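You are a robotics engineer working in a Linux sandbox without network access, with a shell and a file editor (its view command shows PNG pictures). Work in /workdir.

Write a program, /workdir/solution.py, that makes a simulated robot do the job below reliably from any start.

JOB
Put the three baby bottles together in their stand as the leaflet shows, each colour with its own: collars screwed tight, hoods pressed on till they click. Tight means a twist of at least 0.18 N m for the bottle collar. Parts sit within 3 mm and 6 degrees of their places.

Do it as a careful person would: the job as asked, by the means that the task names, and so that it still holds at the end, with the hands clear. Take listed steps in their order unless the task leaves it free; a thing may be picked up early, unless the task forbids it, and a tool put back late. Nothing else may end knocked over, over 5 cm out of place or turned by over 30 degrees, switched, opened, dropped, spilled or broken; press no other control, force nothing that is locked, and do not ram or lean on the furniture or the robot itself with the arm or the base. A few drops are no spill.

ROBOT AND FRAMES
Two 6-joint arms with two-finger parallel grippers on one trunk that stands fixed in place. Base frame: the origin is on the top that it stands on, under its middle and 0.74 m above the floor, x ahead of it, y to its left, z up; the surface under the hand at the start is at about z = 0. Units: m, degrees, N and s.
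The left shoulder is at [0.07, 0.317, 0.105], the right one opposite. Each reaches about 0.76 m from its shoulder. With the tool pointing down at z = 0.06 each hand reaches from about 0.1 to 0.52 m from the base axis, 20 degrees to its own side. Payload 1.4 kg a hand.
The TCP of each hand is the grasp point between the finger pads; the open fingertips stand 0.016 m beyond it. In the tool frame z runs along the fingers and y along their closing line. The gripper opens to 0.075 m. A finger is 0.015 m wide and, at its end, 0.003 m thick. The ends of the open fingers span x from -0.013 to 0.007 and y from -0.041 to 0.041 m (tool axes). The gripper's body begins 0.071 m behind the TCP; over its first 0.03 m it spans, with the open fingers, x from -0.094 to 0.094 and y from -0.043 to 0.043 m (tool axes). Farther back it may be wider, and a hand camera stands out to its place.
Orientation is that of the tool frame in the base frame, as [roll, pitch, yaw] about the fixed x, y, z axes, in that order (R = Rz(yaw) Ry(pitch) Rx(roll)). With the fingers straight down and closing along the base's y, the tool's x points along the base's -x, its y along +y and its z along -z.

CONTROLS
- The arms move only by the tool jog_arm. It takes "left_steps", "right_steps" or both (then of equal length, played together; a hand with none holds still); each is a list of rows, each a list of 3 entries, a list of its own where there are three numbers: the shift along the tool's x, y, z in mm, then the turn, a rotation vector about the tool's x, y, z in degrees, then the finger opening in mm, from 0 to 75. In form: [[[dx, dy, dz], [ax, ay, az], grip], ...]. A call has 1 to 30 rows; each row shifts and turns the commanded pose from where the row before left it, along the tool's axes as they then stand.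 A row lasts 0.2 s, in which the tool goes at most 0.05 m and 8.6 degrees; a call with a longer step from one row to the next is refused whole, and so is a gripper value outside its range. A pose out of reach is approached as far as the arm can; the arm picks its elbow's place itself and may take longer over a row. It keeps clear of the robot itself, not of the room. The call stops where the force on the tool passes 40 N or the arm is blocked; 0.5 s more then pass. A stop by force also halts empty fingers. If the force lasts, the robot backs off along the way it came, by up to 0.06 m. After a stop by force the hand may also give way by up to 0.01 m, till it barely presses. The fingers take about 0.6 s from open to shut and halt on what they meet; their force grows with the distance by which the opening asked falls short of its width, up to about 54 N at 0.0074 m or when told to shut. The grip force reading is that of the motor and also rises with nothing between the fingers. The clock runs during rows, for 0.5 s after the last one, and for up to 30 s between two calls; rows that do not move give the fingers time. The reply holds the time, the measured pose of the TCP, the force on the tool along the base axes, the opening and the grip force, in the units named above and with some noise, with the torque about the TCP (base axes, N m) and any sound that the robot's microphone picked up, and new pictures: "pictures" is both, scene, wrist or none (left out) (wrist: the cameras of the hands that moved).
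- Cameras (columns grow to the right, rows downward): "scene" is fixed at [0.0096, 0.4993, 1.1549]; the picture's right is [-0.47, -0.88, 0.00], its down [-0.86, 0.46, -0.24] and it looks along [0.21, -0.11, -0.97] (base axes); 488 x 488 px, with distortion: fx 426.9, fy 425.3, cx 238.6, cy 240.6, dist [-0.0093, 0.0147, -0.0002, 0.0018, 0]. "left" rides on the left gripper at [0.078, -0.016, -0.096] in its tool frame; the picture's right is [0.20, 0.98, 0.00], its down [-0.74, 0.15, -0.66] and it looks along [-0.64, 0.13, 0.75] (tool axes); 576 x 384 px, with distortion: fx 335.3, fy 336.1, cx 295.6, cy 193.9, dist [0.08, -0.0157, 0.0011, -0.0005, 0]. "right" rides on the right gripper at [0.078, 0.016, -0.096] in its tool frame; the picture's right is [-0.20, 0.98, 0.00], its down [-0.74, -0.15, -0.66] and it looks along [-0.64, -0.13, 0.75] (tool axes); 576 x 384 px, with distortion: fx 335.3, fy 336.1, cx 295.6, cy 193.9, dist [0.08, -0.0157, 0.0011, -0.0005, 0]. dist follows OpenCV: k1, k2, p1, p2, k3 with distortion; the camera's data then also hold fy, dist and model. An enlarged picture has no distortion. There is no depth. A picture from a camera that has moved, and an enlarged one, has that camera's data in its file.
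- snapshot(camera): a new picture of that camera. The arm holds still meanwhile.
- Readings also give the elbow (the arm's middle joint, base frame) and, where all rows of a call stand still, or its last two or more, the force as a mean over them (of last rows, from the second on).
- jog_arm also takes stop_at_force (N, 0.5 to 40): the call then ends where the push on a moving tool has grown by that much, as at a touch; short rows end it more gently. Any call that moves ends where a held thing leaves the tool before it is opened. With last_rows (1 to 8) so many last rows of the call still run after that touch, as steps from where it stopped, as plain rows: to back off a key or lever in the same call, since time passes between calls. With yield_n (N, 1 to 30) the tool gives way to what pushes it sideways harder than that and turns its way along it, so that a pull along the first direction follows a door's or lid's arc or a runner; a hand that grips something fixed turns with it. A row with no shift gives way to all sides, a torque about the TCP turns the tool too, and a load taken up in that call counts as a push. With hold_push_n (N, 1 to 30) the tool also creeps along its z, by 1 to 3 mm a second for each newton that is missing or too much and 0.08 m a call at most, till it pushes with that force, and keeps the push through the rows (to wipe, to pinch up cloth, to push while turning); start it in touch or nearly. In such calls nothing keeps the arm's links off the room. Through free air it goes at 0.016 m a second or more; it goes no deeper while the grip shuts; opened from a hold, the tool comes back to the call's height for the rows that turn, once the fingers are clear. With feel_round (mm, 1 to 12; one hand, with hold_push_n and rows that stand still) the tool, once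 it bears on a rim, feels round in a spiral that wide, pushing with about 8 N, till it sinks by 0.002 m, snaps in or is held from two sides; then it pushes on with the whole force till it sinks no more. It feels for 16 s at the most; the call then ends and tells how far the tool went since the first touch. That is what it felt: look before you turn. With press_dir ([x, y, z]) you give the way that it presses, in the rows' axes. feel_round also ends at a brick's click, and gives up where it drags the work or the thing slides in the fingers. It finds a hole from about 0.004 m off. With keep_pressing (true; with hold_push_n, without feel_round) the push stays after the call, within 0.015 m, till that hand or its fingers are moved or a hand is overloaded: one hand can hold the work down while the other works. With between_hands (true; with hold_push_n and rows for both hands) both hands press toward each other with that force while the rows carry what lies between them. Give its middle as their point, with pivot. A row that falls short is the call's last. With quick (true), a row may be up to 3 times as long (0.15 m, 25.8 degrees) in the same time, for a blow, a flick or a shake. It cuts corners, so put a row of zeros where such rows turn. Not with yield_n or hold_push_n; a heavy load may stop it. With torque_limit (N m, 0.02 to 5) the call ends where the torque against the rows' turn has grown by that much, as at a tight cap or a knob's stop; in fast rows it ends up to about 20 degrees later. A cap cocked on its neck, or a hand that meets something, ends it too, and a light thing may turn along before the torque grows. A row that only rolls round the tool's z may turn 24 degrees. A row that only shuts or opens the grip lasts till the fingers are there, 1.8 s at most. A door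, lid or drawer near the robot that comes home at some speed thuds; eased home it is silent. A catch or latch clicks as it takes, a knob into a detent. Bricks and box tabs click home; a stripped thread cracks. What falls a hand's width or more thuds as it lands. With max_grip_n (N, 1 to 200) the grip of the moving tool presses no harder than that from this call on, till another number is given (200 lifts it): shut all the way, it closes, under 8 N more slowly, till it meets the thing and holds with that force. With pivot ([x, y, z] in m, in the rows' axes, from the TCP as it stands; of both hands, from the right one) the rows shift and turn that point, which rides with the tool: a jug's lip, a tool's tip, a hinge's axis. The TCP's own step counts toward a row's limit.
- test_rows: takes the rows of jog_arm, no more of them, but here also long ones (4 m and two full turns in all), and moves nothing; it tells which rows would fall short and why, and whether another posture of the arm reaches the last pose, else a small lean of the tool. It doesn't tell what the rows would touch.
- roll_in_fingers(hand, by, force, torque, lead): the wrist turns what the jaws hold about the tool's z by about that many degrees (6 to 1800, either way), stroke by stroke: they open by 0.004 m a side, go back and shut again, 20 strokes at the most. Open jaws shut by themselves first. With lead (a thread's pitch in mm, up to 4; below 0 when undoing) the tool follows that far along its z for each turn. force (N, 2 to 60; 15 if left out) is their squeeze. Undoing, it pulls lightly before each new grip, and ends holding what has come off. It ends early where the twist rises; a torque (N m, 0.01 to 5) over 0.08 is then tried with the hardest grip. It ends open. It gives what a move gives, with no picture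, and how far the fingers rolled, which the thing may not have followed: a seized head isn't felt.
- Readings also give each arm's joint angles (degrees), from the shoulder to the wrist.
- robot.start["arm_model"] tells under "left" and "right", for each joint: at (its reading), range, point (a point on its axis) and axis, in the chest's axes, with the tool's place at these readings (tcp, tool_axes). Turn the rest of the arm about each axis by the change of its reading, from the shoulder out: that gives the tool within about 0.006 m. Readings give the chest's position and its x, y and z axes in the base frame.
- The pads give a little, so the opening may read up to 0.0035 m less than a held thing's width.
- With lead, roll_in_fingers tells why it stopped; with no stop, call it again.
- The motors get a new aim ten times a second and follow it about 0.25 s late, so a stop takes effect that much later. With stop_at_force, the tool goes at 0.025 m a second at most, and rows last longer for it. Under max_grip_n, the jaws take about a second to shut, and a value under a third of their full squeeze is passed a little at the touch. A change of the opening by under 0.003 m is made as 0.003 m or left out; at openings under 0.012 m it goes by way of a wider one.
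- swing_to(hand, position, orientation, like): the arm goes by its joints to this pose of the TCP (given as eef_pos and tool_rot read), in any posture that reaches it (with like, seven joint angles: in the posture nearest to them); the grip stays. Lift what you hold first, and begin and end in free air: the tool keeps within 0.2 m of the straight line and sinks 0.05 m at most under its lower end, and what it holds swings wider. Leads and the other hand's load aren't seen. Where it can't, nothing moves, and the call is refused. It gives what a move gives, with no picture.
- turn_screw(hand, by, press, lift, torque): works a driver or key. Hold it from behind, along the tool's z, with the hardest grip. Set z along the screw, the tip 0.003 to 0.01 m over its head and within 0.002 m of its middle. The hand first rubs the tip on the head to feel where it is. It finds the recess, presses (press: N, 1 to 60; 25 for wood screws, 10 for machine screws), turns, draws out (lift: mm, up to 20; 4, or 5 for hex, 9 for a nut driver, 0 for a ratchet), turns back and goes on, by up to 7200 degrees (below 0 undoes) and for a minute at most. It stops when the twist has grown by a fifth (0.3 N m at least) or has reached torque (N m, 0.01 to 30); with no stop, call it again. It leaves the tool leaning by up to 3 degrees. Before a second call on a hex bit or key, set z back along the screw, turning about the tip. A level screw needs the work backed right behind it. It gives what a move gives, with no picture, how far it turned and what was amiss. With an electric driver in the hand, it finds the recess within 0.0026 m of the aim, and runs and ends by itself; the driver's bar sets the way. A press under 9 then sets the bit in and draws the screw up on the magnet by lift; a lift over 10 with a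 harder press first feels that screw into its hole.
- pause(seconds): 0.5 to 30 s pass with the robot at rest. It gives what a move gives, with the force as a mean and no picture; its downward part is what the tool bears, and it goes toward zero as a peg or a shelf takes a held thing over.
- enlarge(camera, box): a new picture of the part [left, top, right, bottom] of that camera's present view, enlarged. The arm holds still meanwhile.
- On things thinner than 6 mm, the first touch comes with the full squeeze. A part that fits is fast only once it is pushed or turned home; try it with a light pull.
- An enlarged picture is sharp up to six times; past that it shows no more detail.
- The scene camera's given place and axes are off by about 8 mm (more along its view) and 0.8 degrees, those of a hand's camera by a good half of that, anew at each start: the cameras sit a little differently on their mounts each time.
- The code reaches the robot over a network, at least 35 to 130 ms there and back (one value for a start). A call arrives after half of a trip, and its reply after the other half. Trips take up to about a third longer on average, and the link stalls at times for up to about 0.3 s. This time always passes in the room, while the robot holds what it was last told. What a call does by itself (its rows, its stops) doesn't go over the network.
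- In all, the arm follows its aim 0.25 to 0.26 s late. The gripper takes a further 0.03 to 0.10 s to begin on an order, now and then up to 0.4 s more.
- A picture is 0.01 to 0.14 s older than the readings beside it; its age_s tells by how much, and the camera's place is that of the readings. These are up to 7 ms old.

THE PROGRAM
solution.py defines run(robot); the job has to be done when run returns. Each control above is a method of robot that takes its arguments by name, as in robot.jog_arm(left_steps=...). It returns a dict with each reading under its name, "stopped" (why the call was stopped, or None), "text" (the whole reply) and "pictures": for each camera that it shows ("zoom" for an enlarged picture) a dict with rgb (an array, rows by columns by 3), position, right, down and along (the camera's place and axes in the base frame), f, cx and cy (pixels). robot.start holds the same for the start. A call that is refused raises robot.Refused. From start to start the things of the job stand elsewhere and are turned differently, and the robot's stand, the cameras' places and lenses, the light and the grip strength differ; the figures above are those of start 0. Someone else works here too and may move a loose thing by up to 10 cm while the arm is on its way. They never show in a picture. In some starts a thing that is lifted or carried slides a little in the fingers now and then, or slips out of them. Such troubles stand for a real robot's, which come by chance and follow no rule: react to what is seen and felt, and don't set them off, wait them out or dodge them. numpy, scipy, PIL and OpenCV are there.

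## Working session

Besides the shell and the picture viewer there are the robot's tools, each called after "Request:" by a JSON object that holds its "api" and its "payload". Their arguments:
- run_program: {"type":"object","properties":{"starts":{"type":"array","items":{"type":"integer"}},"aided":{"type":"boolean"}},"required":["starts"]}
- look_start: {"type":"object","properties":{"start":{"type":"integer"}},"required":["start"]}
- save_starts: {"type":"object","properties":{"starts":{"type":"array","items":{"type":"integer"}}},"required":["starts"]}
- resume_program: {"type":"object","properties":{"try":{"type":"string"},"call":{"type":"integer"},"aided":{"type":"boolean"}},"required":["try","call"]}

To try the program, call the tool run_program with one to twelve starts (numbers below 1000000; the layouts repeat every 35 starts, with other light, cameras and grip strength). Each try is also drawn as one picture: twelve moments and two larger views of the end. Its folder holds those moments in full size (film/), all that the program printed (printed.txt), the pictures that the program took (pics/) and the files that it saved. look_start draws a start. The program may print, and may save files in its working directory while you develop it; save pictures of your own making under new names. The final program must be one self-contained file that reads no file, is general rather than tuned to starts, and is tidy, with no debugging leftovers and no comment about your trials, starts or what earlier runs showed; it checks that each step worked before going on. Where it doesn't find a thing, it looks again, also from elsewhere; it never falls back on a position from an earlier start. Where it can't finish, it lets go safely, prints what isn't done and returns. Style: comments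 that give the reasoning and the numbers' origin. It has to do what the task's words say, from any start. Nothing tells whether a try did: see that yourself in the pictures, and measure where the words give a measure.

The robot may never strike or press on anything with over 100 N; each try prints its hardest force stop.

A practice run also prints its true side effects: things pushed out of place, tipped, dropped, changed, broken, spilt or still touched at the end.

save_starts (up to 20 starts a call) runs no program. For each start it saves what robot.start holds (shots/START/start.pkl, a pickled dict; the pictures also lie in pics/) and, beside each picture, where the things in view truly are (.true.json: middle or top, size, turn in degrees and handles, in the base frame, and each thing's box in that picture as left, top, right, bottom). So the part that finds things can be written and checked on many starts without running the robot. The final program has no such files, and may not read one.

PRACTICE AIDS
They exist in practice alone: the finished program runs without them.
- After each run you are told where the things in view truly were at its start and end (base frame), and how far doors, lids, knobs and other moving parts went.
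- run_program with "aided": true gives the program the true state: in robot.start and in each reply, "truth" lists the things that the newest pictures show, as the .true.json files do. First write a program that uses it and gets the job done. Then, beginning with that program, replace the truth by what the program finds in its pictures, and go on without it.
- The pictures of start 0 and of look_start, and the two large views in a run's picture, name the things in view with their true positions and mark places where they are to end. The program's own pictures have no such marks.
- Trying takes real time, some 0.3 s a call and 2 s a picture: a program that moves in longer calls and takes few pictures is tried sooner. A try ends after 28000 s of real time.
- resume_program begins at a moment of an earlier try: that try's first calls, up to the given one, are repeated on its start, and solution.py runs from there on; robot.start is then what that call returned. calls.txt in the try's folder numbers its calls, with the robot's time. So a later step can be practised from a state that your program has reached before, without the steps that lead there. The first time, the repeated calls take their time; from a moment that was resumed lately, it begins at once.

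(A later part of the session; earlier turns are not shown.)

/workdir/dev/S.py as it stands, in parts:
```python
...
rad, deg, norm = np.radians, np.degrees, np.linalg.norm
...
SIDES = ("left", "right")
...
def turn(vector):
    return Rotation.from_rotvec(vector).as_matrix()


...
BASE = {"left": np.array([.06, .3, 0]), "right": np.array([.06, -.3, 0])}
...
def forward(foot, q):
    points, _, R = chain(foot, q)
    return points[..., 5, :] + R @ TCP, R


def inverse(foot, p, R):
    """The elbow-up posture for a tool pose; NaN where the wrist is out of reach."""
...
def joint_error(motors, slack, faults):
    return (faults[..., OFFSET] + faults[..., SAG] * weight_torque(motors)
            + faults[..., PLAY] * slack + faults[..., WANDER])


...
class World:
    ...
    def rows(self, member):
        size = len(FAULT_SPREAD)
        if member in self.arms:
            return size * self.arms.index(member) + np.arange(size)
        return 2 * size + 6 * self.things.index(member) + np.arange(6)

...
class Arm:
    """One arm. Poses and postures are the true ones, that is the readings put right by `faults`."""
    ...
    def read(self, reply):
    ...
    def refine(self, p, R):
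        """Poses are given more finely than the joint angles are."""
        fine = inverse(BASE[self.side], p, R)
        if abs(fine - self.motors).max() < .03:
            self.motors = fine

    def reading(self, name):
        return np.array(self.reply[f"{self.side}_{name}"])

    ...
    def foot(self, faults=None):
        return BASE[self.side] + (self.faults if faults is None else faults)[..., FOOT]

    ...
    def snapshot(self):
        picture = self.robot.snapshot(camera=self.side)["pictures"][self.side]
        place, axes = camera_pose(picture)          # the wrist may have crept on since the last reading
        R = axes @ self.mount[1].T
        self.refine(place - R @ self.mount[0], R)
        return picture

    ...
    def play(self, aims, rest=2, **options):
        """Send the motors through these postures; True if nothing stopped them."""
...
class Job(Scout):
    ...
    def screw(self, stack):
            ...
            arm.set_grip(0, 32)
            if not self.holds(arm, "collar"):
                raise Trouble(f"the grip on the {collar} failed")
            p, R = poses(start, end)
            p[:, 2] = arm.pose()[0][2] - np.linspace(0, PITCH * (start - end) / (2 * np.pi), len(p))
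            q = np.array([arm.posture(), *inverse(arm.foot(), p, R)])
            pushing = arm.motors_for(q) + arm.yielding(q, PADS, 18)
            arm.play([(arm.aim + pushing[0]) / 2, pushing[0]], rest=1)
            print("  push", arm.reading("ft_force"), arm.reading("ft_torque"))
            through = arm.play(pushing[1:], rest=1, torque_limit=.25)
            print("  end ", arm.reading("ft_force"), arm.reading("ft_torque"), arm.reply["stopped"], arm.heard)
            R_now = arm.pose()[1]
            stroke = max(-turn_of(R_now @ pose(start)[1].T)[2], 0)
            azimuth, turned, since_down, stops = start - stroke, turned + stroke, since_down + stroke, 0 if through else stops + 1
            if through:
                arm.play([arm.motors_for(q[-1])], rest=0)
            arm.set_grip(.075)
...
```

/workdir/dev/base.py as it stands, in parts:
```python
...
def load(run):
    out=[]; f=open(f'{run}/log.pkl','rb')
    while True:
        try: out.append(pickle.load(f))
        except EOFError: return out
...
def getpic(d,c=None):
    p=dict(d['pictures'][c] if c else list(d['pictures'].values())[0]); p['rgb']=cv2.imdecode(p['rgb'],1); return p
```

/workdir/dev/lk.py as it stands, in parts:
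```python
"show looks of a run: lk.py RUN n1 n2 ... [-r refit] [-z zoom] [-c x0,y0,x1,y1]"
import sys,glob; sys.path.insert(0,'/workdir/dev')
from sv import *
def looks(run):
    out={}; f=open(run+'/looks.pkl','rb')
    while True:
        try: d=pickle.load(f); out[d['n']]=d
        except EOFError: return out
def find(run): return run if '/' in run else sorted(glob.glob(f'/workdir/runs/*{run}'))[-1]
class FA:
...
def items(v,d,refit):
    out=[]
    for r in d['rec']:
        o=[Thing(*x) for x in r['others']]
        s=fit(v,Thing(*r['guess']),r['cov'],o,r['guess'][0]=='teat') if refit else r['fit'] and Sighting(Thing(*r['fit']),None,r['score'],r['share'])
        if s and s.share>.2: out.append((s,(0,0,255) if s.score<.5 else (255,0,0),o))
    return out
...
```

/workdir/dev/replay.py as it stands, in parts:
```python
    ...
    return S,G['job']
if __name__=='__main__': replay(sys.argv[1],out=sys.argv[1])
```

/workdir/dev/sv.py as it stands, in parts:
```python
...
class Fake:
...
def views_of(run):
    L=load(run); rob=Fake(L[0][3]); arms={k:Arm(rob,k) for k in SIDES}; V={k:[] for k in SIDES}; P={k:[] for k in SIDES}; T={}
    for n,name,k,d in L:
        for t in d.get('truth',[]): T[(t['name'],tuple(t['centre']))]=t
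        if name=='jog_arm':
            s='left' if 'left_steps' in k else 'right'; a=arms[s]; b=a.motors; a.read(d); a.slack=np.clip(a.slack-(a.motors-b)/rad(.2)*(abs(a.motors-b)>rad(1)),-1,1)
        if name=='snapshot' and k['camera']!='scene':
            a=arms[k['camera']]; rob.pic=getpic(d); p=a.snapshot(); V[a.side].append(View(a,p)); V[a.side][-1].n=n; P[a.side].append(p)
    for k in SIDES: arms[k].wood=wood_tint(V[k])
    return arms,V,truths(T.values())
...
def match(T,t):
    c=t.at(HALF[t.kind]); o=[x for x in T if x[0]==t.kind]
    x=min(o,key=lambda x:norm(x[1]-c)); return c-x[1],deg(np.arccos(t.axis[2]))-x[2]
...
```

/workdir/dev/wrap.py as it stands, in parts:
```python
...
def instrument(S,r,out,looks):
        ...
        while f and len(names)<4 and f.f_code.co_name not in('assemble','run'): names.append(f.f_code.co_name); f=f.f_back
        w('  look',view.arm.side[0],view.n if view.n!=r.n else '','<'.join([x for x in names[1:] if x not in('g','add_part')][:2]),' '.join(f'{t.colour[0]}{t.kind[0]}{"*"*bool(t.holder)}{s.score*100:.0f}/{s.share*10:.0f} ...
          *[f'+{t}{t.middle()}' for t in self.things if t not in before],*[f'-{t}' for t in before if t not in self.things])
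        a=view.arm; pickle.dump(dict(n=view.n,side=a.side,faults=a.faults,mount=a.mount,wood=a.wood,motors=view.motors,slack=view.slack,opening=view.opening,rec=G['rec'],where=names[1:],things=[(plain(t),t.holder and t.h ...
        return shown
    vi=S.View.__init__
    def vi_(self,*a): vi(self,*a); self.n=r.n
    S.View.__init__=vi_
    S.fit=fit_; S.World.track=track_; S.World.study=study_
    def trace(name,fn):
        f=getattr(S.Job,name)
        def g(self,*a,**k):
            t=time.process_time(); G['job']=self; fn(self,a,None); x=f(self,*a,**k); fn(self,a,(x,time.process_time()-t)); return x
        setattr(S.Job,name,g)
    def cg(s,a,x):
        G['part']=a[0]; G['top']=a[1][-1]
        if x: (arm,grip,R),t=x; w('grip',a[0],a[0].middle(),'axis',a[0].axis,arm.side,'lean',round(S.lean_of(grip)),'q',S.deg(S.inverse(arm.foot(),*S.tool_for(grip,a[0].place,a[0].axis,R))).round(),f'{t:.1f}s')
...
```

```bash
cd /workdir; cat > dev/tr.sh <<'E'
#!/bin/bash
# tr.sh RUN [from to [width]] : without a range, only the non-look lines
f=$(ls -d /workdir/runs/*$1 | tail -1)/trace.txt
if [ -z "$2" ]; then grep -v "  look\| placed$" $f | cut -c1-150 | sed 's/ [0-9]*s\] /] /'; else awk -v a=$2 -v b=$3 '{n=substr($1,2)+0} n>=a && n<=b' $f | sed 's/ [0-9]*s\] */] /; s/look //' | cut -c1-${4:-150}; fi
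E
chmod +x dev/tr.sh; dev/tr.sh 019_start5 | cut -c1-130
```

```text
[120] survey 34s cpu leaflet [ 0.56 -0.51 -0.06] pegs [0.27 0.07 0.38 0.07 0.48 0.07] missing set() 18
[122] grip green bottle [ 0.51 -0.02  0.07] axis [ 0.03 -0.    1.  ] right lean 35 q [32. 37. 71. 39. -3. -2.] 0.1s
[130] put green bottle lean 35 open 0.0512 q [  3.  -3. 123.  26.   2.   3.]
[139] let_go off [-0.33  0.14 -1.06] F [-2.3  1.   6.6] 
[142] sits True [0.81 0.18 0.37] tilt 1.4
[145] grip pink bottle [0.4  0.11 0.08] axis [0.02 0.01 1.  ] right lean 30 q [53. 43. 59. 51.  8. 15.] 0.2s
[155] put pink bottle lean 31 open 0.0513 q [ 14. -14. 128.  35.   2.   4.]
[184] let_go off [0.54 0.45 0.76] F [-2.7 -1.   0.7] stopped in row 9 (right hand): the force on the to
[187] sits True [-0.17  0.3   1.86] tilt 2.0
[190] grip yellow bottle [0.31 0.11 0.08] axis [0.02 0.   1.  ] right lean 20 q [59. 40. 62. 59. -1.  1.] 0.3s
[200] put yellow bottle lean 20 open 0.0512 q [-5. 25. 85. 50. -2. -6.]
[223] let_go off [-1.49 -0.18  1.67] F [1.8 0.9 0.6] 
[226] sits True [ 0.12 -0.13  0.87] tilt 0.4
[229] grip blue vent [0.18 0.15 0.02] axis [-0.35  0.91  0.2 ] left lean -80 q [-54.  -5. 133.  54.  -0.  15.] 1.2s
[238] set_down blue vent
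[244] let_go off [0. 0. 0.] F [0.2 0.6 0.8] 
[250] grip blue vent [ 0.15 -0.12  0.02] axis [-0.9  -0.38  0.22] right lean 50 q [ 101.  -26.  157.   43.   27. -103.] 0.2s
[257] trouble: the grip on the blue vent failed at 0 mm
[261] grip blue vent [ 0.15 -0.12  0.02] axis [-0.9  -0.38  0.22] right lean 50 q [ 101.  -26.  157.   43.   27. -103.] 0.1s
[268] trouble: the grip on the blue vent failed at 0 mm
[274] grip blue vent [0.41 0.18 0.02] axis [ 0.03 -0.95  0.31] left lean 70 q [-27.  30.  89.  62.  -1.  61.] 0.1s
[282] put blue vent lean 69 open 0.0354 q [-57.  50.  59.   2.  13.   5.]
[314] let_go off [ 1.37 -1.11  5.6 ] F [ 1.4 -3.   1.6] 
[319] sits True [-0.75  0.15  0.13] tilt 0.8
[321] grip blue vent [0.56 0.25 0.02] axis [0.98 0.07 0.2 ] left lean 105 q [ -6.  41.  73.  39.  -5. -10.] 0.8s
[329] trouble: the left arm was stopped in row 7 (left hand): the held thing left the tool; the commanded pose is now the measured
[334] grip blue vent [ 0.15 -0.12  0.02] axis [-0.9  -0.38  0.22] right lean 45 q [106. -24. 159.  40.  32. -98.] 0.1s
[342] trouble: the grip on the blue vent failed at 0 mm
[347] grip blue vent [ 0.15 -0.12  0.02] axis [-0.9  -0.37  0.22] right lean 50 q [ 101.  -26.  157.   43.   27. -103.] 0.2s
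[355] trouble: the grip on the blue vent failed at 0 mm
[357] trouble: no free way for the right arm
[361] grip blue vent [ 0.15 -0.12  0.02] axis [-0.9  -0.38  0.22] right lean 50 q [ 101.  -26.  157.   43.   26. -103.] 0.2s
[369] trouble: the grip on the blue vent failed at 0 mm
[374] grip blue vent [ 0.15 -0.12  0.02] axis [-0.9  -0.38  0.23] right lean 45 q [106. -24. 159.  41.  32. -98.] 0.2s
[382] trouble: the grip on the blue vent failed at 0 mm
[386] grip blue vent [ 0.15 -0.12  0.02] axis [-0.9  -0.38  0.23] right lean 50 q [ 101.  -26.  157.   43.   26. -103.] 0.2s
[393] trouble: the grip on the blue vent failed at 0 mm
[397] grip blue vent [ 0.15 -0.12  0.02] axis [-0.9  -0.38  0.23] right lean 45 q [105. -24. 159.  41.  31. -99.] 0.1s
[404] trouble: the grip on the blue vent failed at 0 mm
[408] grip blue vent [ 0.15 -0.12  0.02] axis [-0.9  -0.38  0.23] right lean 50 q [ 100.  -26.  157.   43.   26. -104.] 0.2s
[415] trouble: the grip on the blue vent failed at 0 mm
[419] grip blue vent [ 0.15 -0.12  0.02] axis [-0.9  -0.38  0.23] right lean 45 q [105. -24. 159.  41.  31. -99.] 0.2s
[426] trouble: the grip on the blue vent failed at 0 mm
[431] grip blue vent [ 0.15 -0.12  0.02] axis [-0.9  -0.38  0.23] right lean 50 q [ 101.  -26.  157.   43.   26. -104.] 0.2s
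[439] trouble: the grip on the blue vent failed at 0 mm
[444] grip blue vent [ 0.15 -0.12  0.02] axis [-0.9  -0.38  0.23] right lean 45 q [105. -24. 159.  41.  31. -99.] 0.1s
[452] trouble: the grip on the blue vent failed at 0 mm
[457] grip blue vent [ 0.15 -0.12  0.02] axis [-0.9  -0.38  0.23] right lean 50 q [ 101.  -26.  157.   43.   26. -104.] 0.2s
[465] trouble: the grip on the blue vent failed at 0 mm
[470] grip blue vent [ 0.15 -0.12  0.02] axis [-0.9  -0.38  0.23] right lean 45 q [105. -24. 159.  41.  31. -99.] 0.2s
[478] trouble: the grip on the blue vent failed at 0 mm
[482] grip beige teat [0.34 0.02 0.02] axis [ 0.01 -0.01  1.  ] right lean 25 q [ 49.  21. 100.  34.  -1.  -0.] 0.2s
[491] put beige teat lean 30 open 0.0083 q [  1.  -3. 102.  51.  -3.  -2.]
[527] the beige teat caught 6 mm above its seat
[547] the beige teat caught 7 mm above its seat
[570] the beige teat caught 6 mm above its seat
[571] trouble: the beige teat does not go in
[573] put beige teat lean 27 open 0.0097 q [ 3.  1. 99. 53. -0. -4.]
[601] the beige teat caught 7 mm above its seat
[620] let_go off [ 1.24 -0.35  4.  ] F [-0.5  0.  -0.2] stopped in row 4 (right hand): the force on the to
[623] sits True [-1.1  -0.28  1.48] tilt 0.8
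[625] grip green collar [ 0.2  -0.61  0.02] axis [-0.19 -0.01  0.98] right lean 20 q [-67.  16. 109.  55.  10. 101.] 0.1s
[632] put green collar lean 21 open 0.0507 q [ 1.  8. 96. 56. -2. -1.]
[643] let_go off [-2.78 -0.25  0.32] F [1.9 0.7 7.9] 
[646] sits True [0.32 0.01 0.28] tilt 0.4
[646] stroke right 15 [ 80.   0. -80.]
[653]   turned 0 high 7.1 stops 0
[657]   push [-2.2  0.5 11.8] [ 0.06  0.01 -0.01]
[658]   end  [-2.3  0.4 10.9] [-0.14  0.13  0.05] None 
[664]   turned 159 high 6.0 stops 0
[668]   push [-0.8  0.4 12.4] [ 0.09  0.01 -0.02]
[669]   end  [-2.8 -0.3 12.3] [-0.13  0.13  0.04] None 
[675]   turned 318 high 4.8 stops 0
[679]   push [-0.9 -1.2 14.5] [ 0.12  0.18 -0.01]
[680]   end  [-2.8  0.  12.4] [-0.14 -0.03  0.  ] None 
[686]   turned 477 high 3.2 stops 0
[688]   push [-1.  -0.2 12.1] [0.12 0.13 0.01]
[689]   end  [-1.8  0.4 12.2] [-0.16  0.04  0.04] None 
[695]   turned 636 high 2.2 stops 0
[698]   push [ 2.1  0.4 14.3] [ 0.1   0.17 -0.02]
[699]   end  [-2.5  0.5 11.4] [-0.22  0.03  0.09] None 
[705]   turned 795 high 1.2 stops 0
[708]   push [-1.4  0.2 10. ] [ 0.07  0.17 -0.02]
[709]   end  [-3.2  1.   1.8] [ 0.02  0.01 -0.03] stopped in row 6 (right hand): the torque grew by the amount asked; the commande
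[713]   turned 828 high 1.1 stops 1
[717]   push [ 1.6  0.8 16.7] [ 0.16  0.17 -0.08]
[718]   end  [-3.5  1.2  1.8] [ 0.   -0.01 -0.02] stopped in row 3 (right hand): the torque grew by the amount asked; the commande
[722]   turned 833 high 1.2 stops 2
[724] green collar tight
[726] grip green hood [ 0.44 -0.57  0.03] axis [ 0.02 -0.    1.  ] right lean 25 q [-35.  32.  86.  39.  -4. -11.] 0.1s
[735] put green hood lean 24 open 0.0512 q [ 2.  5. 95. 57.  1.  1.]
[757] let_go off [1.08 0.86 0.34] F [ 2.1 -0.5  7.5] 
[760] sits True [ 0.06  0.02 -0.44] tilt 1.8
[768]   press 7 [0.2 0.3 4.4] [-1.2  2.3  0.5] 
[769]   press 13 [ 1.8  0.  12.5] [-1.7  2.1 -0.6] 
[770]   press 19 [ 0.6 -0.9 17.2] [-1.8  2.2 -2.3] snap
[773] green hood clicked
```

```bash
cd /workdir; cat > dev/cl.py <<'E'
"calls of a run: cl.py RUN from to"
import sys; sys.path.insert(0,'/workdir/dev')
from lk import *
run=find(sys.argv[1]); L=load(run); K=looks(run); a,b=map(int,sys.argv[2:4]); want=sys.argv[4] if len(sys.argv)>4 else None
np.set_printoptions(precision=1)
for n,name,k,d in L[a:b+1]:
    if name!='jog_arm':
        if want: print(n,name,[(np.array(t['centre'])*1000,t['tilt']) for t in d.get('truth',[]) if want in t['name']])
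        continue
    s='left' if 'left_steps' in k else 'right'; rows=k[s+'_steps']; f=K[max(x for x in K if x<=n and K[x]['side']==s)]
    arm=FA(); arm.side=s; arm.reply=d; arm.heard=''; arm.reading=lambda x:Arm.reading(arm,x); arm.refine=lambda *x:Arm.refine(arm,*x); Arm.read(arm,d); arm.faults=f['faults']
    p,R=forward(arm.foot(),arm.motors+joint_error(arm.motors,f['slack'],arm.faults))
    print(n,s[0],len(rows),'d',np.sum([r[0] for r in rows],0),'g%.0f'%rows[-1][2],*[f'{x[:4]}={v}' for x,v in k.items() if 'steps' not in x],'p',p*1000,'o%.1f'%(1000*arm.opening),'F',arm.reading('ft_force').round(),(d['stopped'] or '')[:70].replace('stopped in row','').replace(' hand',''),d.get('heard') or '')
E
dev/tr.sh 019_start5 246 257 200; python3 dev/cl.py 019_start5 252 257 vent;  dev/tr.sh 019_start5 321 329 200; python3 dev/cl.py 019_start5 322 329 vent; python3 dev/lk.py 019_start5 252 323 -c 60,0,520,335
```

```text
[247] l  set_down pr93/5 bv95/10 e(-1.4,-0.5,3.7) t78/78 bt92/4 bt73/6
[250] r  inspect<find bv90/10 e(-1.1,-0.3,3.1) t77/78 bt91/10 bt90/10 bt91/10
[250] grip blue vent [ 0.15 -0.12  0.02] axis [-0.9  -0.38  0.22] right lean 50 q [ 101.  -26.  157.   43.   27. -103.] 0.2s
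[252] r  pick bv79/10 e(-0.7,-0.1,2.3) t77/78 bt91/10
[257] trouble: the grip on the blue vent failed at 0 mm
252 snapshot [(array([ 174., -113.,   12.]), 78), (array([545., 248.,  12.]), 78), (array([415., 202.,  17.]), 72)]
253 r 3 d [-16.    4.8  33.5] g54 p [ 137.7 -127.4   70.2] o54.1 F [1. 0. 1.]  
254 r 6 d [-18.9   1.5  35.4] g54 stop=14 p [ 138.3 -126.3   58.5] o54.1 F [-0.  0.  2.]  
255 r 2 d [ 12.3  -0.4 -19. ] g54 p [ 138.6 -121.8   78. ] o54.1 F [ 1. -1. -1.]  
256 r 2 d [ 10.6  -4.8 -15.2] g54 p [ 138.  -116.1   97.1] o54.1 F [ 0. -1. -2.]  
257 r 2 d [0. 0. 0.] g0 max_=15 p [ 138.6 -116.6   98.1] o0.5 F [-0.  1.  1.]  
[321] l  inspect<find bv89/10 bt81/9
[321] grip blue vent [0.56 0.25 0.02] axis [0.98 0.07 0.2 ] left lean 105 q [ -6.  41.  73.  39.  -5. -10.] 0.8s
[323] l  pick bv96/4 e(-1.5,1.6,-0.8) t79/78
[329] trouble: the left arm was stopped in row 7 (left hand): the held thing left the tool; the commanded pose is now the measured one
322 l 20 d [-20.4  21.8 131.6] g54 p [564.8 249.5  90.5] o54.1 F [-5.  1. -1.]  
323 snapshot [(array([ 174., -113.,   12.]), 78), (array([545., 248.,  12.]), 78), (array([ 416., -289.,   91.]), 0)]
324 l 2 d [ 8.7 -2.  25.6] g54 p [564.1 251.8  63.8] o54.1 F [-1.  1.  1.]  
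325 l 6 d [14.6 -2.2 35.9] g54 stop=14 p [569.1 251.2  22.7] o54.1 F [ 2. -0.  0.]  
326 l 2 d [-2.4  0.3  0.5] g54 p [573.4 251.3  25.3] o54.1 F [-4.  1. -1.]  
327 l 2 d [2.1 0.4 0.9] g54 p [574.5 251.5  24.8] o54.1 F [-2.  0.  0.]  
328 l 2 d [0. 0. 0.] g0 max_=15 p [574.9 251.6  24.3] o34.8 F [-2.  0.  0.]  
329 l 7 d [-33.5   2.3 -62.8] g0 p [577.2 251.1  95.4] o0.0 F [-5.  1. -2.]  7 (left): the held thing left the tool; the comman 
```

View /workdir/v/a.png

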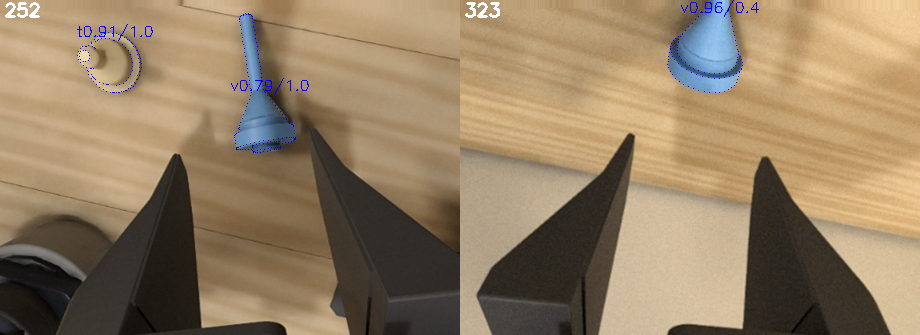

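```bash
cd /workdir; cat > dev/tx.py <<'E'
import sys; sys.path.insert(0,'/workdir/dev')
from lk import *
L=load(find(sys.argv[1]))
for n in sys.argv[2:]: print(n,L[int(n)][3]['text'][:900].replace('\n',' | '))
E
python3 dev/tx.py 019_start5 254 255; grep -v "^[0-9]* jog_arm\|snapshot" runs/019_start5/calls.txt | head -5; python3 - <<'E'
import sys; sys.path.insert(0,'/workdir/dev')
from lk import *
import re,collections
C=collections.Counter()
for r in glob.glob('runs/01[89]_*'):
    for n,name,k,d in load(r):
        t=d['text'].split('\n')[0]; C[re.sub(r'[-\d.]+','#',t)[:260]]+=1
for t,c in C.most_common(): print(c,t)
E
```

```text
254 time_s: 472.9 | left_eef_pos: [0.107, 0.481, 0.207] | left_tool_rot: [179.3, 22.1, -105.8] | left_ft_force: [0.2, 1.1, 0.5] | left_ft_torque: [0.02, -0.01, 0.02] | left_opening: 0.0541 | left_gripper_force: 0.1 | left_joint angles: [-74.8, -25.4, 0.0, 105.1, 78.1, 90.5, -0.6] | left_elbow: [0.036, 0.21, 0.3439] | right_eef_pos: [0.1392, -0.1173, 0.0601] | right_tool_rot: [-179.4, -29.0, 23.1] | right_ft_force: [-0.2, 0.2, 1.5] | right_ft_torque: [-0.04, 0.02, -0.01] | right_opening: 0.0541 | right_gripper_force: 0.2 | right_joint angles: [102.5, -29.9, 0.0, 151.2, 52.1, 118.3, -102.4] | right_elbow: [0.084, -0.4092, 0.334] | right hand out of reach, approached as far as the arm can: row 2 (row 2: the arm would meet the robot's body; short by 0.008 m and 0.0 degrees) | right joints allow a turn about the tool's z of: [0.0, -10.0] | chest position: [-0.0001, -0.0002, 0.105] | chest axes: [[1.0, 0.0, 0.0], [0.0, 1.0, 0.0], [0.0, 
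255 time_s: 474.0 | left_eef_pos: [0.107, 0.481, 0.207] | left_tool_rot: [179.3, 22.1, -105.8] | left_ft_force: [1.4, 0.5, 0.5] | left_ft_torque: [0.01, -0.02, 0.03] | left_opening: 0.0541 | left_gripper_force: 0.0 | left_joint angles: [-74.8, -25.4, 0.0, 105.1, 78.1, 90.5, -0.6] | left_elbow: [0.036, 0.21, 0.3439] | right_eef_pos: [0.1395, -0.1131, 0.0797] | right_tool_rot: [-179.9, -29.4, 23.6] | right_ft_force: [0.9, -1.3, -1.2] | right_ft_torque: [-0.01, 0.06, -0.04] | right_opening: 0.0541 | right_gripper_force: 0.0 | right_joint angles: [102.4, -29.9, 0.0, 146.8, 56.8, 118.8, -102.8] | right_elbow: [0.084, -0.4092, 0.334] | right joints allow a turn about the tool's z of: [250.0, -10.0] | chest position: [-0.0001, -0.0002, 0.105] | chest axes: [[1.0, 0.0, 0.0], [0.0, 1.0, 0.0], [0.0, 0.0, 1.0]]
1 2.1 s jog_arm
2 5.5 s jog_arm
3 7.3 s jog_arm
4 10.7 s jog_arm
5 14.5 s jog_arm
2407 time_s: #
968 taken
```

```bash
cd /workdir; cat > dev/msgs.py <<'E'
import sys; sys.path.insert(0,'/workdir/dev')
from lk import *
import re,collections
C=collections.defaultdict(list); keys=collections.Counter()
for r in sorted(glob.glob(f'runs/{sys.argv[1]}_*')):
    for n,name,k,d in load(r):
        keys.update(d.keys())
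        for t in d['text'].split('\n'):
            if re.match(r'(time_s|left_|right_|chest|taken|(left|right) joints allow|truth)',t): continue
            C[re.sub(r'\[.*?\]|[-\d.]+|left|right','#',t)[:330]].append(f'{r.split("start")[1]}:{n}')
for t,c in C.items(): print(len(c),t,c[:5])
if len(sys.argv)>2: print(keys)
E
python3 dev/msgs.py '01[89]' k
```

```text
12 stopped in row # (# hand): the force on the tool changed by as much as was asked; the commanded pose now lies on the row's line, as far along as the tool got ['1:353', '2:122', '2:318', '2:372', '3:152']
1 heard: thud ['1:425']
6 stopped in row # (# hand): the torque grew by the amount asked; the commanded pose is now the measured one ['2:514', '2:524', '3:888', '3:897', '5:709']
399 stops so far: #, the hardest at # N ['3:442', '3:443', '3:445', '3:448', '3:449']
1 stopped in row # (# hand): the force on the tool passed its limit at # N (the readings are from after the stop); the commanded pose is now the measured one ['3:442']
14 # hand out of reach, approached as far as the arm can: row # (row #: the arm would meet the robot's body; short by # m and # degrees) ['5:254', '5:265', '5:339', '5:352', '5:366']
1 stopped in row # (# hand): the held thing # the tool; the commanded pose is now the measured one ['5:329']
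2 # hand out of reach, approached as far as the arm can: row # (row #: joint # at its end (# is at the shoulder); short by # m and # degrees) ['5:385', '5:407']
1 heard: snap ['5:770']
Counter({'stopped': 3375, 'text': 3375, 'truth': 3375, 'pictures': 3375, 'time_s': 2407, 'left_eef_pos': 2407, 'left_tool_rot': 2407, 'left_ft_force': 2407, 'left_ft_torque': 2407, 'left_opening': 2407, 'left_gripper_force': 2407, 'left_joint angles': 2407, 'left_elbow': 2407, 'right_eef_pos': 2407, 'right_tool_rot': 2407, 'right_ft_force': 2407, 'right_ft_torque': 2407, 'right_opening': 2407, 'right_gripper_force': 2407, 'right_joint angles': 2407, 'right_elbow': 2407, 'chest position': 2407, 'chest axes': 2407, "left joints allow a turn about the tool's z of": 1348, 'left_mean force': 1119, 'right_mean force': 1119, "right joints allow a turn about the tool's z of": 1053, 'taken': 968, 'stops so far': 399, 'right hand out of reach, approached as far as the arm can': 16, 'arm_model': 6, 'stopped in row 5 (left hand)': 3, 'stopped in row 5 (right hand)': 2, 'heard': 2, 'stopped in row 7 (left hand)': 2, 'stopped in row 4 (right hand)': 2, 'stopped in row 6 (right hand)': 2, 'stopped in row 4 (left hand)': 1, 'stopped in row 3 (left hand)': 1, 'stopped in row 9 (left hand)': 1, 'stopped in row 1 (left hand)': 1, 'stopped in row 8 (left hand)': 1, 'stopped in row 24 (left hand)': 1, 'stopped in row 6 (left hand)': 1, 'stopped in row 9 (right hand)': 1, 'stopped in row 3 (right hand)': 1})
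```

```bash
cd /workdir; dev/tr.sh 019_start5 491 530 130; python3 dev/cl.py 019_start5 503 528 | cut -c1-150
```

```text
[491] r  watch<pick bt*50/6 e(-1.0,0.3,1.8) t6/0 bt83/10
[491] put beige teat lean 30 open 0.0083 q [  1.  -3. 102.  51.  -3.  -2.]
[493] r  watch<line_up bt*67/6 e(-2.2,-2.1,3.2) t5/8 pc88/10 bv86/6 e(-1.0,-0.2,-0.6) t0/0 yb81/9
[496] r  watch<line_up bt*57/7 e(-1.2,-0.4,1.9) t5/3 pc89/10 yr92/4 bv76/4 e(-1.0,-0.1,-0.7) t0/0 gb48/3? yb83/8
[500] r  watch<line_up bt*59/6 e(-1.4,-1.2,3.0) t7/3 pc88/10 yr89/4 bv72/3 e(-1.0,-0.1,-0.7) t1/0 gb53/5 yb85/8
[503] r  watch<line_up bt*48/7! e(-4.0,0.7,0.8) t2/6 pc89/10 yr92/4 bv83/3 e(-1.0,-0.1,-0.8) t1/0 yb81/8
[504] r  watch<line_up bt*45/7! e(-3.8,0.4,1.1) t2/6 pc86/10 yr91/3 bv81/3 e(-1.0,-0.0,-0.8) t1/0 yb78/8
[509] r  watch<line_up bt*57/6 e(-4.8,0.3,1.2) t9/4 pc78/10 yr93/4 gb66/5 yb82/8
[514] r  watch<line_up bt*52/7 e(-4.5,0.2,0.5) t6/13 pc88/10 yb83/8
[518] r  watch<line_up bt*57/7 e(-4.8,-0.4,1.2) t4/11 pc86/10 bv48/3? e(-6.0,-0.1,-0.8) t1/3 yb85/7
[523] r  watch<line_up bt*61/7 e(-5.2,-0.1,1.8) t2/6 pc87/10 yr92/4 gb69/4 yb84/8
[527] the beige teat caught 6 mm above its seat
[530] r  watch<line_up bt*49/7! e(-4.3,-0.0,1.0) t4/6 pc87/10 yr92/4 gb61/3 yb84/8
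505 r 2 d [ 6.2 -1.7  8.2] g0 p [ 406.5 -290.   172.1] o9.5 F [-2.  1. -1.]  
506 r 2 d [ 0.9 -0.5  2.7] g0 p [ 406.8 -290.3  169.9] o9.5 F [ 1.  0. -1.]  
507 r 2 d [ 0.2 -0.3  0.7] g0 p [ 405.9 -291.5  168.3] o9.5 F [-0.  1.  1.]  
508 r 2 d [-1.3  0.7 -0.3] g0 p [ 406.1 -290.7  168.5] o9.5 F [-2.  1. -2.]  
510 r 3 d [ 1.6 -1.2 -2.2] g0 p [ 399.6 -289.3  168.6] o9.5 F [ 2. -1.  2.]  
511 r 2 d [1.1 0.1 1.1] g0 p [ 399.4 -289.3  167.1] o9.5 F [2. 1. 2.]  
512 r 2 d [-4.3 -0.1  1.1] g0 p [ 403.  -289.2  168. ] o9.5 F [-1. -1.  1.]  
513 r 2 d [-2.2 -0.1  0.3] g0 p [ 404.4 -289.   169. ] o9.5 F [-1.  0.  0.]  
515 r 2 d [0.8 1.  2.5] g0 p [ 410.6 -289.   168.8] o9.5 F [-2. -0. -1.]  
516 r 2 d [0.4 0.  2.2] g0 p [ 413.  -289.6  168.8] o9.5 F [-2. -0.  1.]  
517 r 2 d [-0.1  0.6  1.1] g0 p [ 415.  -289.   168.7] o9.5 F [-3.  0.  3.]  
519 r 2 d [ 6.4 -0.1 -4.7] g0 p [ 404.5 -291.4  167.8] o9.5 F [-2.  0. -1.]  
520 r 2 d [-2.8  0.7  0.7] g0 p [ 406.4 -290.4  167.9] o9.5 F [-4. -0. -1.]  
521 r 2 d [-1.2 -0.1 -0.2] g0 p [ 405.9 -290.5  167.1] o9.5 F [ 3. -0.  1.]  
522 r 2 d [-2.1 -0.  -0.9] g0 p [ 406.2 -290.7  167.3] o9.5 F [ 0.  0. -0.]  
524 r 2 d [-2.3 -2.8 -1.4] g0 p [ 408.3 -292.1  168.5] o9.5 F [2. 1. 0.]  
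525 r 2 d [ 0.5  1.6 -0.8] g0 p [ 408.1 -291.4  170.1] o9.5 F [3. 0. 1.]  
526 r 2 d [1.1 1.2 0.6] g0 p [ 407.7 -289.4  168.8] o9.5 F [ 0. -0.  0.]  
527 r 4 d [ 8.3 -1.6  5.9] g0 stop=9 p [ 408.  -289.   167.3] o9.5 F [-1.  0.  1.]  4 (right): the force on the tool changed by as muc 
528 r 2 d [-0.1 -0.1 -1.8] g0 p [ 407.7 -289.8  169.1] o9.5 F [-3.  0. -1.]  
```

```bash
cd /workdir; python3 dev/lk.py 019_start5 491 493 496 503 509 514 523 601 -z 2 -n 4 -c 200,20,390,220; python3 dev/cl.py 019_start5 485 504 teat | cut -c1-150 | sed 's/(array(\[169.*\], dtype[^)]*)//'
```

```text
485 r 2 d [ 7.7  1.2 27.6] g29 p [330.7  11.2  87. ] o29.1 F [ 1. -0.  2.]  
486 r 6 d [20.2  0.7 36.5] g29 stop=14 p [327.1   9.4  45.9] o29.1 F [0. 0. 3.]  
487 r 2 d [-2.  -3.7  3.6] g29 p [330.5   9.6  40.8] o29.1 F [-3. -1. -0.]  
488 r 2 d [ 0.7 -2.2 -0.6] g29 p [333.6  10.7  41.6] o29.1 F [-3. -3. -1.]  
489 r 2 d [0. 0. 0.] g0 max_=8 p [333.4   9.5  43.7] o13.3 F [-3. -2.  3.]  
490 r 7 d [-26.7   0.1 -63.6] g0 p [334.3   8.3 107.8] o8.3 F [ 1.  1. -1.]  
491 snapshot [(array([169., -17.,  19.]), 0), (array([342.,  17.,  88.]), 0), (array([428.,  18.,  27.]), 0), (array([ 356., -581.,   32.]), 0), (arra
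492 r 12 d [  41.9 -305.7 -127.9] g0 p [ 402.6 -290.4  199.8] o9.5 F [2. 0. 2.]  
493 snapshot [(array([169., -17.,  19.]), 0), (array([ 414., -289.,  184.]), 8), (array([428.,  18.,  27.]), 0), (array([ 356., -581.,   32.]), 0), (a
494 r 3 d [ 8.2  2.  22.3] g0 p [ 402.5 -287.6  176.4] o9.5 F [-2. -1. -1.]  
495 r 2 d [-3.5  0.2  0.1] g0 p [ 405.  -287.4  177.7] o9.5 F [-3. -0. -2.]  
496 snapshot [(array([169., -17.,  19.]), 0), (array([ 416., -289.,  161.]), 3), (array([428.,  18.,  27.]), 0), (array([ 356., -581.,   32.]), 0), (a
497 r 2 d [ 0.4 -2.9  2.1] g0 p [ 407.2 -293.2  176.6] o9.5 F [-2. -0. -3.]  
498 r 2 d [ 0.3 -0.   2.1] g0 p [ 408.  -293.6  174.1] o9.5 F [-3. -0. -2.]  
499 r 2 d [1.  1.8 0.8] g0 p [ 407.1 -291.9  173.1] o9.5 F [-3. -0. -2.]  
500 snapshot [(array([169., -17.,  19.]), 0), (array([ 417., -290.,  155.]), 3), (array([428.,  18.,  27.]), 0), (array([ 356., -581.,   32.]), 0), (a
501 r 3 d [-0.3  2.  -6.8] g0 p [ 400.8 -288.   176. ] o9.5 F [ 3. -1.  1.]  
502 r 2 d [-4.1  0.9 -0.8] g0 p [ 404.7 -286.3  178.5] o9.5 F [ 3. -0.  1.]  
503 snapshot [(array([169., -17.,  19.]), 0), (array([ 417., -288.,  162.]), 6), (array([428.,  18.,  27.]), 0), (array([ 356., -581.,   32.]), 0), (a
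504 snapshot [(array([169., -17.,  19.]), 0), (array([ 417., -288.,  162.]), 6), (array([428.,  18.,  27.]), 0), (array([ 356., -581.,   32.]), 0), (a
```

View /workdir/v/a.png

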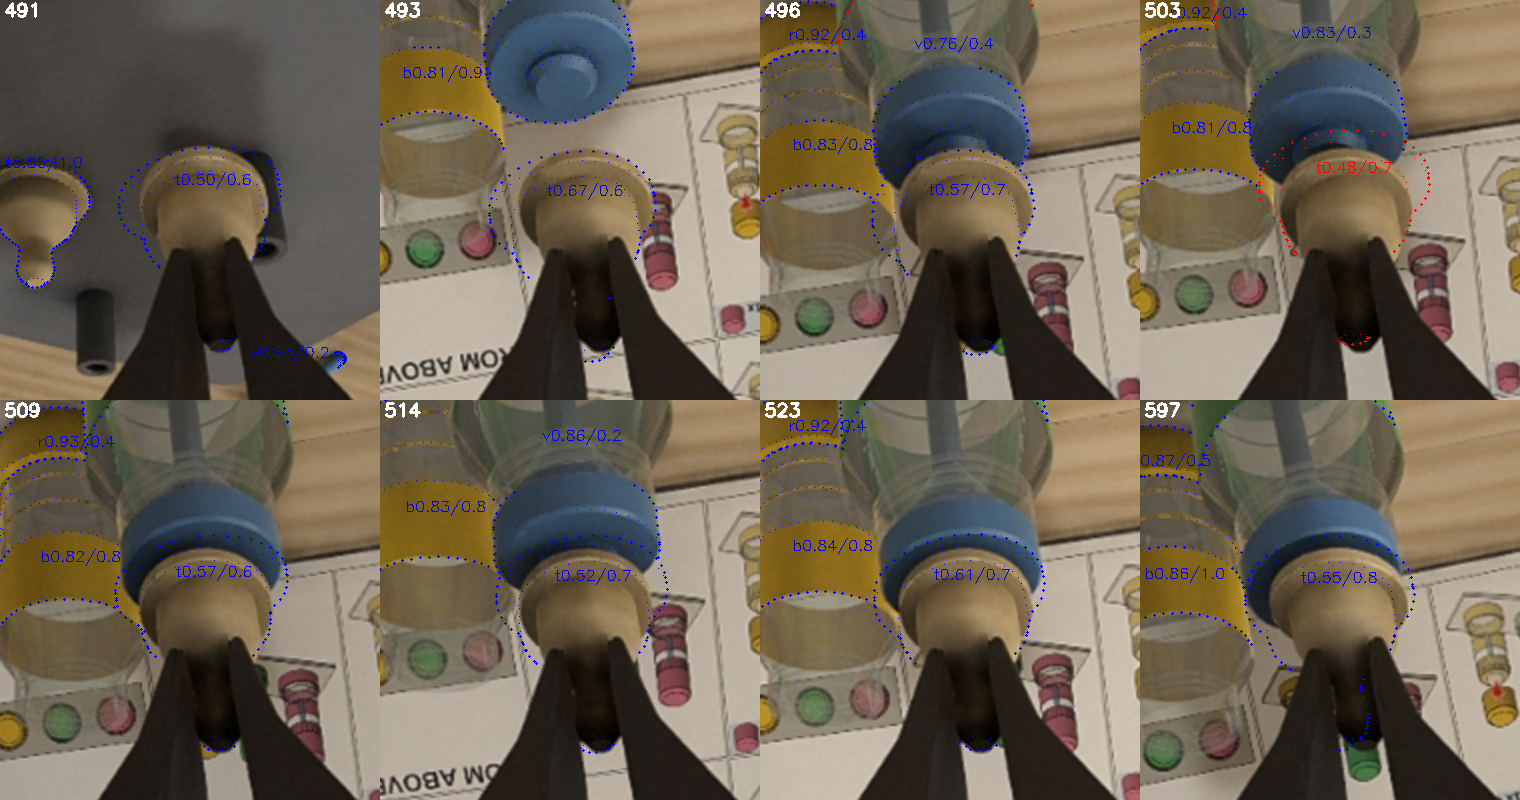

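```bash
cd /workdir; python3 - <<'E'
s=open('dev/wrap.py').read()
s=s.replace("    S.fit=fit_;","""    play=S.Arm.play
    def play_(self,aims,*a,**k):
        aims=list(aims); rec=dict(side=self.side,n=r.n+1,aim0=self.aim.copy(),m0=self.motors.copy(),aims=np.array(aims),k=k,by=sys._getframe(1).f_code.co_name,rest=k.get('rest',2))
        x=play(self,aims,*a,**k); rec.update(aim1=self.aim.copy(),m1=self.motors.copy(),ok=x,F=self.reading('ft_force')); pickle.dump(rec,plays); plays.flush(); return x
    S.Arm.play=play_; plays=open(os.path.dirname(os.path.abspath(looks.name))+'/plays.pkl','wb')
    S.fit=fit_;""")
open('dev/wrap.py','w').write(s)
E
for s in 5 3; do (python3 dev/replay.py runs/019_start$s >/dev/null 2>&1) & done; wait; for s in 1 2; do (python3 dev/replay.py runs/019_start$s >/dev/null 2>&1) & done; wait
cat > /tmp/a.py <<'E'
import sys; sys.path.insert(0,'/workdir/dev')
from lk import *
def plays(run):
    out=[]; f=open(run+'/plays.pkl','rb')
    while True:
        try: out.append(pickle.load(f))
        except EOFError: return out
P=plays(find('019_start5')); K=looks(find('019_start5'))
for p in P:
    if 494<=p['n']<=522:
        print(p['n'],p['by'][:5],'daim',deg(p['aim1']-p['aim0']),'dm',deg(p['m1']-p['m0']),'lag',deg(p['aim1']-p['m1']), *(['creep',deg(K[p['n']+1]['motors']-p['m1'])] if p['n']+1 in K else []))
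E
python3 /tmp/a.py | sed 's/  */ /g; s/0\././g'
```

```text
(no output)
```

```bash
cd /workdir; python3 dev/replay.py runs/019_start5 2>&1 | tail -5; ls -la runs/019_start5/*.pkl runs/019_start5/trace.txt
```

```text
diverged at 249
-rw-r--r-- 1 agent agent 61606486 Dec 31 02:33 runs/019_start5/log.pkl
-rw-r--r-- 1 agent agent  1155630 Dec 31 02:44 runs/019_start5/looks.pkl
-rw-r--r-- 1 agent agent   158788 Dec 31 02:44 runs/019_start5/plays.pkl
-rw-r--r-- 1 agent agent     7652 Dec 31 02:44 runs/019_start5/trace.txt
```

```bash
cd /workdir; sed -i "s/replay(sys.argv\[1\],out=sys.argv\[1\])/replay(sys.argv[1])/" dev/replay.py; cat > dev/aims.py <<'E'
import sys; sys.path.insert(0,'/workdir/dev')
from lk import *
def aims(run):
    L=load(run); rob=Fake(dict(L[0][3],pictures={c:getpic(L[0][3],c) for c in SIDES})); arms={k:Arm(rob,k) for k in SIDES}; cmd={k:forward(BASE[k],arms[k].motors) for k in SIDES}; out=[]; sure={k:True for k in SIDES}
    for n,name,k,d in L[1:]:
        if name=='jog_arm':
            s='left' if 'left_steps' in k else 'right'; a=arms[s]; m0=a.motors; p,R=cmd[s]; q0=inverse(BASE[s],p,R); way=[]
            for sh,an,g in k[s+'_steps']: p,R=p+R@np.array(sh)/1000,R@turn(rad(an)); way.append(inverse(BASE[s],p,R))
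            a.read(d); cut=d['stopped'] or 'out of reach' in d['text']
            cmd[s]=forward(BASE[s],a.motors) if cut else (p,R)
            if cut: sure[s]='measured one' in d['text']
            out.append(dict(n=n,side=s,aim0=q0,aim1=inverse(BASE[s],*cmd[s]),way=np.array(way),m0=m0,m1=a.motors,cut=bool(cut),sure=sure[s],k=k,F=a.reading('ft_force'),t=d['time_s']))
        elif name=='snapshot':
            a=arms[k['camera']]; rob.pic=getpic(d); a.snapshot()
            if out and out[-1]['n']==n-1: out[-1]['m2']=a.motors
    return out
if __name__=='__main__':
    for p in aims(find(sys.argv[1])):
        if int(sys.argv[2])<=p['n']<=int(sys.argv[3]):
            f=lambda x:' '.join(f'{v:4.0f}' for v in 100*deg(x))
            print(p['n'],len(p['way']),'daim',f(p['aim1']-p['aim0']),'| dm',f(p['m1']-p['m0']),'| lag',f(p['aim1']-p['m1']),*(['| creep',f(p['m2']-p['m1'])] if 'm2' in p else []),'' if p['sure'] else '?')
E
python3 dev/aims.py 019_start5 492 522
```

```text
492 12 daim -4760 -1940  339 1141  -99 -195 | dm -4739 -1902  252 1167 -158 -150 | lag  -32  -28   65   50   33  -52 | creep  -14   -7   22  -14   -9  -10 ?
494 3 daim   50  445  -48  117   69   79 | dm   75  395   -6  127   70   35 | lag  -43   28    1   53   41    2 ?
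495 2 daim   -1   33  -55  -23   -3   39 | dm    2   32  -59   -3    4   12 | lag  -45   29    5   33   34   30 | creep    1    6   -0   -1    3    3 ?
497 2 daim -114  143 -140  140 -137    1 | dm -114  135 -146  109  -92   11 | lag  -47   30   11   65  -14   17 ?
498 2 daim  -48  142 -138  139 -102   -7 | dm  -46  123 -102  102  -80   11 | lag  -49   49  -25  102  -36   -1 ?
499 2 daim   -6  106 -117  140  -79  -15 | dm   -1  123 -140  170  -65   -3 | lag  -54   32   -1   73  -49  -12 | creep   -4    4    6   -5   -3   -0 ?
501 3 daim  268 -627  673 -676  499   26 | dm  243 -594  668 -574  402   -2 | lag  -26   -5   -3  -25   52   16 ?
502 2 daim   25  -37   16 -104   25   33 | dm   34  -35   15 -120   26   24 | lag  -35   -6   -2   -8   50   25 | creep   -4    4    1   -5    6    6 ?
505 2 daim  -65  183  -34  122  -75  -62 | dm  -45  150  -64   62  -22   -1 | lag  -48   26   26   61  -13  -42 ?
506 2 daim  -35   34   18  -15  -54  -17 | dm  -15   37    3    1  -17    4 | lag  -67   23   41   45  -50  -63 ?
507 2 daim  -20    2   13  -14  -36  -20 | dm  -34   -6   37  -11  -36  -13 | lag  -53   31   17   41  -50  -70 ?
508 2 daim   11    7  -20   -5   -5   -8 | dm    9    6  -11    6   -6    8 | lag  -51   32    8   30  -49  -86 | creep   -9    5    4   -8   -6   -8 ?
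510 3 daim   24 -833 1067 -1096   82  -46 | dm   37 -814 1028 -957   20  -32 | lag  -56    9   43 -101   17  -92 ?
511 2 daim    4  -21   58  -49    6   -1 | dm    1  -43   87  -84   -2  -15 | lag  -53   31   15  -66   25  -79 ?
512 2 daim    4   20  -19  -85    7   12 | dm    4    9   -0  -89    9    6 | lag  -53   42   -4  -62   23  -72 ?
513 2 daim   -0   13  -20  -30   -0    7 | dm   11   -3   -3  -34   19    2 | lag  -65   59  -20  -58    4  -67 | creep   -9    5   13  -15   -7   -6 ?
515 2 daim   44  142 -129  136   72   33 | dm   27  138 -154   32   21   -5 | lag  -38   58   -9   62   62  -23 ?
516 2 daim   20  140 -137  137   54   36 | dm   14  120 -142  100   55    1 | lag  -33   78   -4   99   61   11 ?
517 2 daim    7  120 -139  139    5   35 | dm   17  123 -150  117   23   12 | lag  -42   75    7  121   43   34 | creep   -6   -1   15  -13    4    2 ?
519 2 daim  -50  150 -279  483 -113  -37 | dm  -38  151 -264  545  -29    2 | lag  -49   76  -23   72  -45   -7 ?
520 2 daim  -28   13  -14  -52  -81   16 | dm  -23   63  -72   32  -81   -3 | lag  -54   26   36  -12  -45   12 ?
521 2 daim   -8  -44   50  -80  -10   19 | dm   -9  -39   66  -56  -11   19 | lag  -53   22   19  -36  -44   12 ?
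522 2 daim    0  -15   -9  -31   -0    4 | dm  -13    8  -13    6  -22   -3 | lag  -40   -0   22  -73  -23   19 | creep   -4   -0    6   -4    6    6 ?
```

```bash
cd /workdir; cat > /tmp/a.py <<'E'
import sys; sys.path.insert(0,'/workdir/dev')
from aims import *
import matplotlib; matplotlib.use('Agg'); import matplotlib.pyplot as plt
fig,ax=plt.subplots(2,6,figsize=(18,6))
for run in ('019_start1','019_start2','019_start3','019_start5'):
    P=aims(find(run))
    for side in SIDES:
        Q=[p for p in P if p['side']==side]
        for j in range(6):
            X=[]
            for a,b in zip(Q,Q[1:]):
                if a['cut'] or b['cut'] or abs(b['aim1']-b['aim0']).max()>rad(4) or abs(b['F']).max()>5 or abs(a['F']).max()>5: continue
                s=np.sign(a['m1'][j]-a['m0'][j])
                if abs(a['m1'][j]-a['m0'][j])>rad(.3) and len(a['way'])<8: X.append((s*(b['aim1']-b['aim0'])[j],s*(b['m1']-b['m0'])[j]))
            X=deg(np.array(X))
            if len(X): ax[0,j].plot(X[:,0],X[:,1]-X[:,0],'.',ms=4); ax[0,j].set_xlim(-3,3); ax[0,j].set_ylim(-1,2); ax[0,j].grid(True)
            X=deg(np.array([((p['m1']-p['m0'])[j],(p['m2']-p['m1'])[j]) for p in Q if 'm2' in p]))
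            if len(X): ax[1,j].plot(np.arcsinh(X[:,0]*3),X[:,1],'.',ms=3); ax[1,j].grid(True); ax[1,j].set_ylim(-.4,.4)
plt.tight_layout(); plt.savefig('v/a.png',dpi=80)
E
python3 /tmp/a.py 2>&1 | tail -3
```

```text
    import matplotlib; matplotlib.use('Agg'); import matplotlib.pyplot as plt
    ^^^^^^^^^^^^^^^^^
ModuleNotFoundError: No module named 'matplotlib'
```

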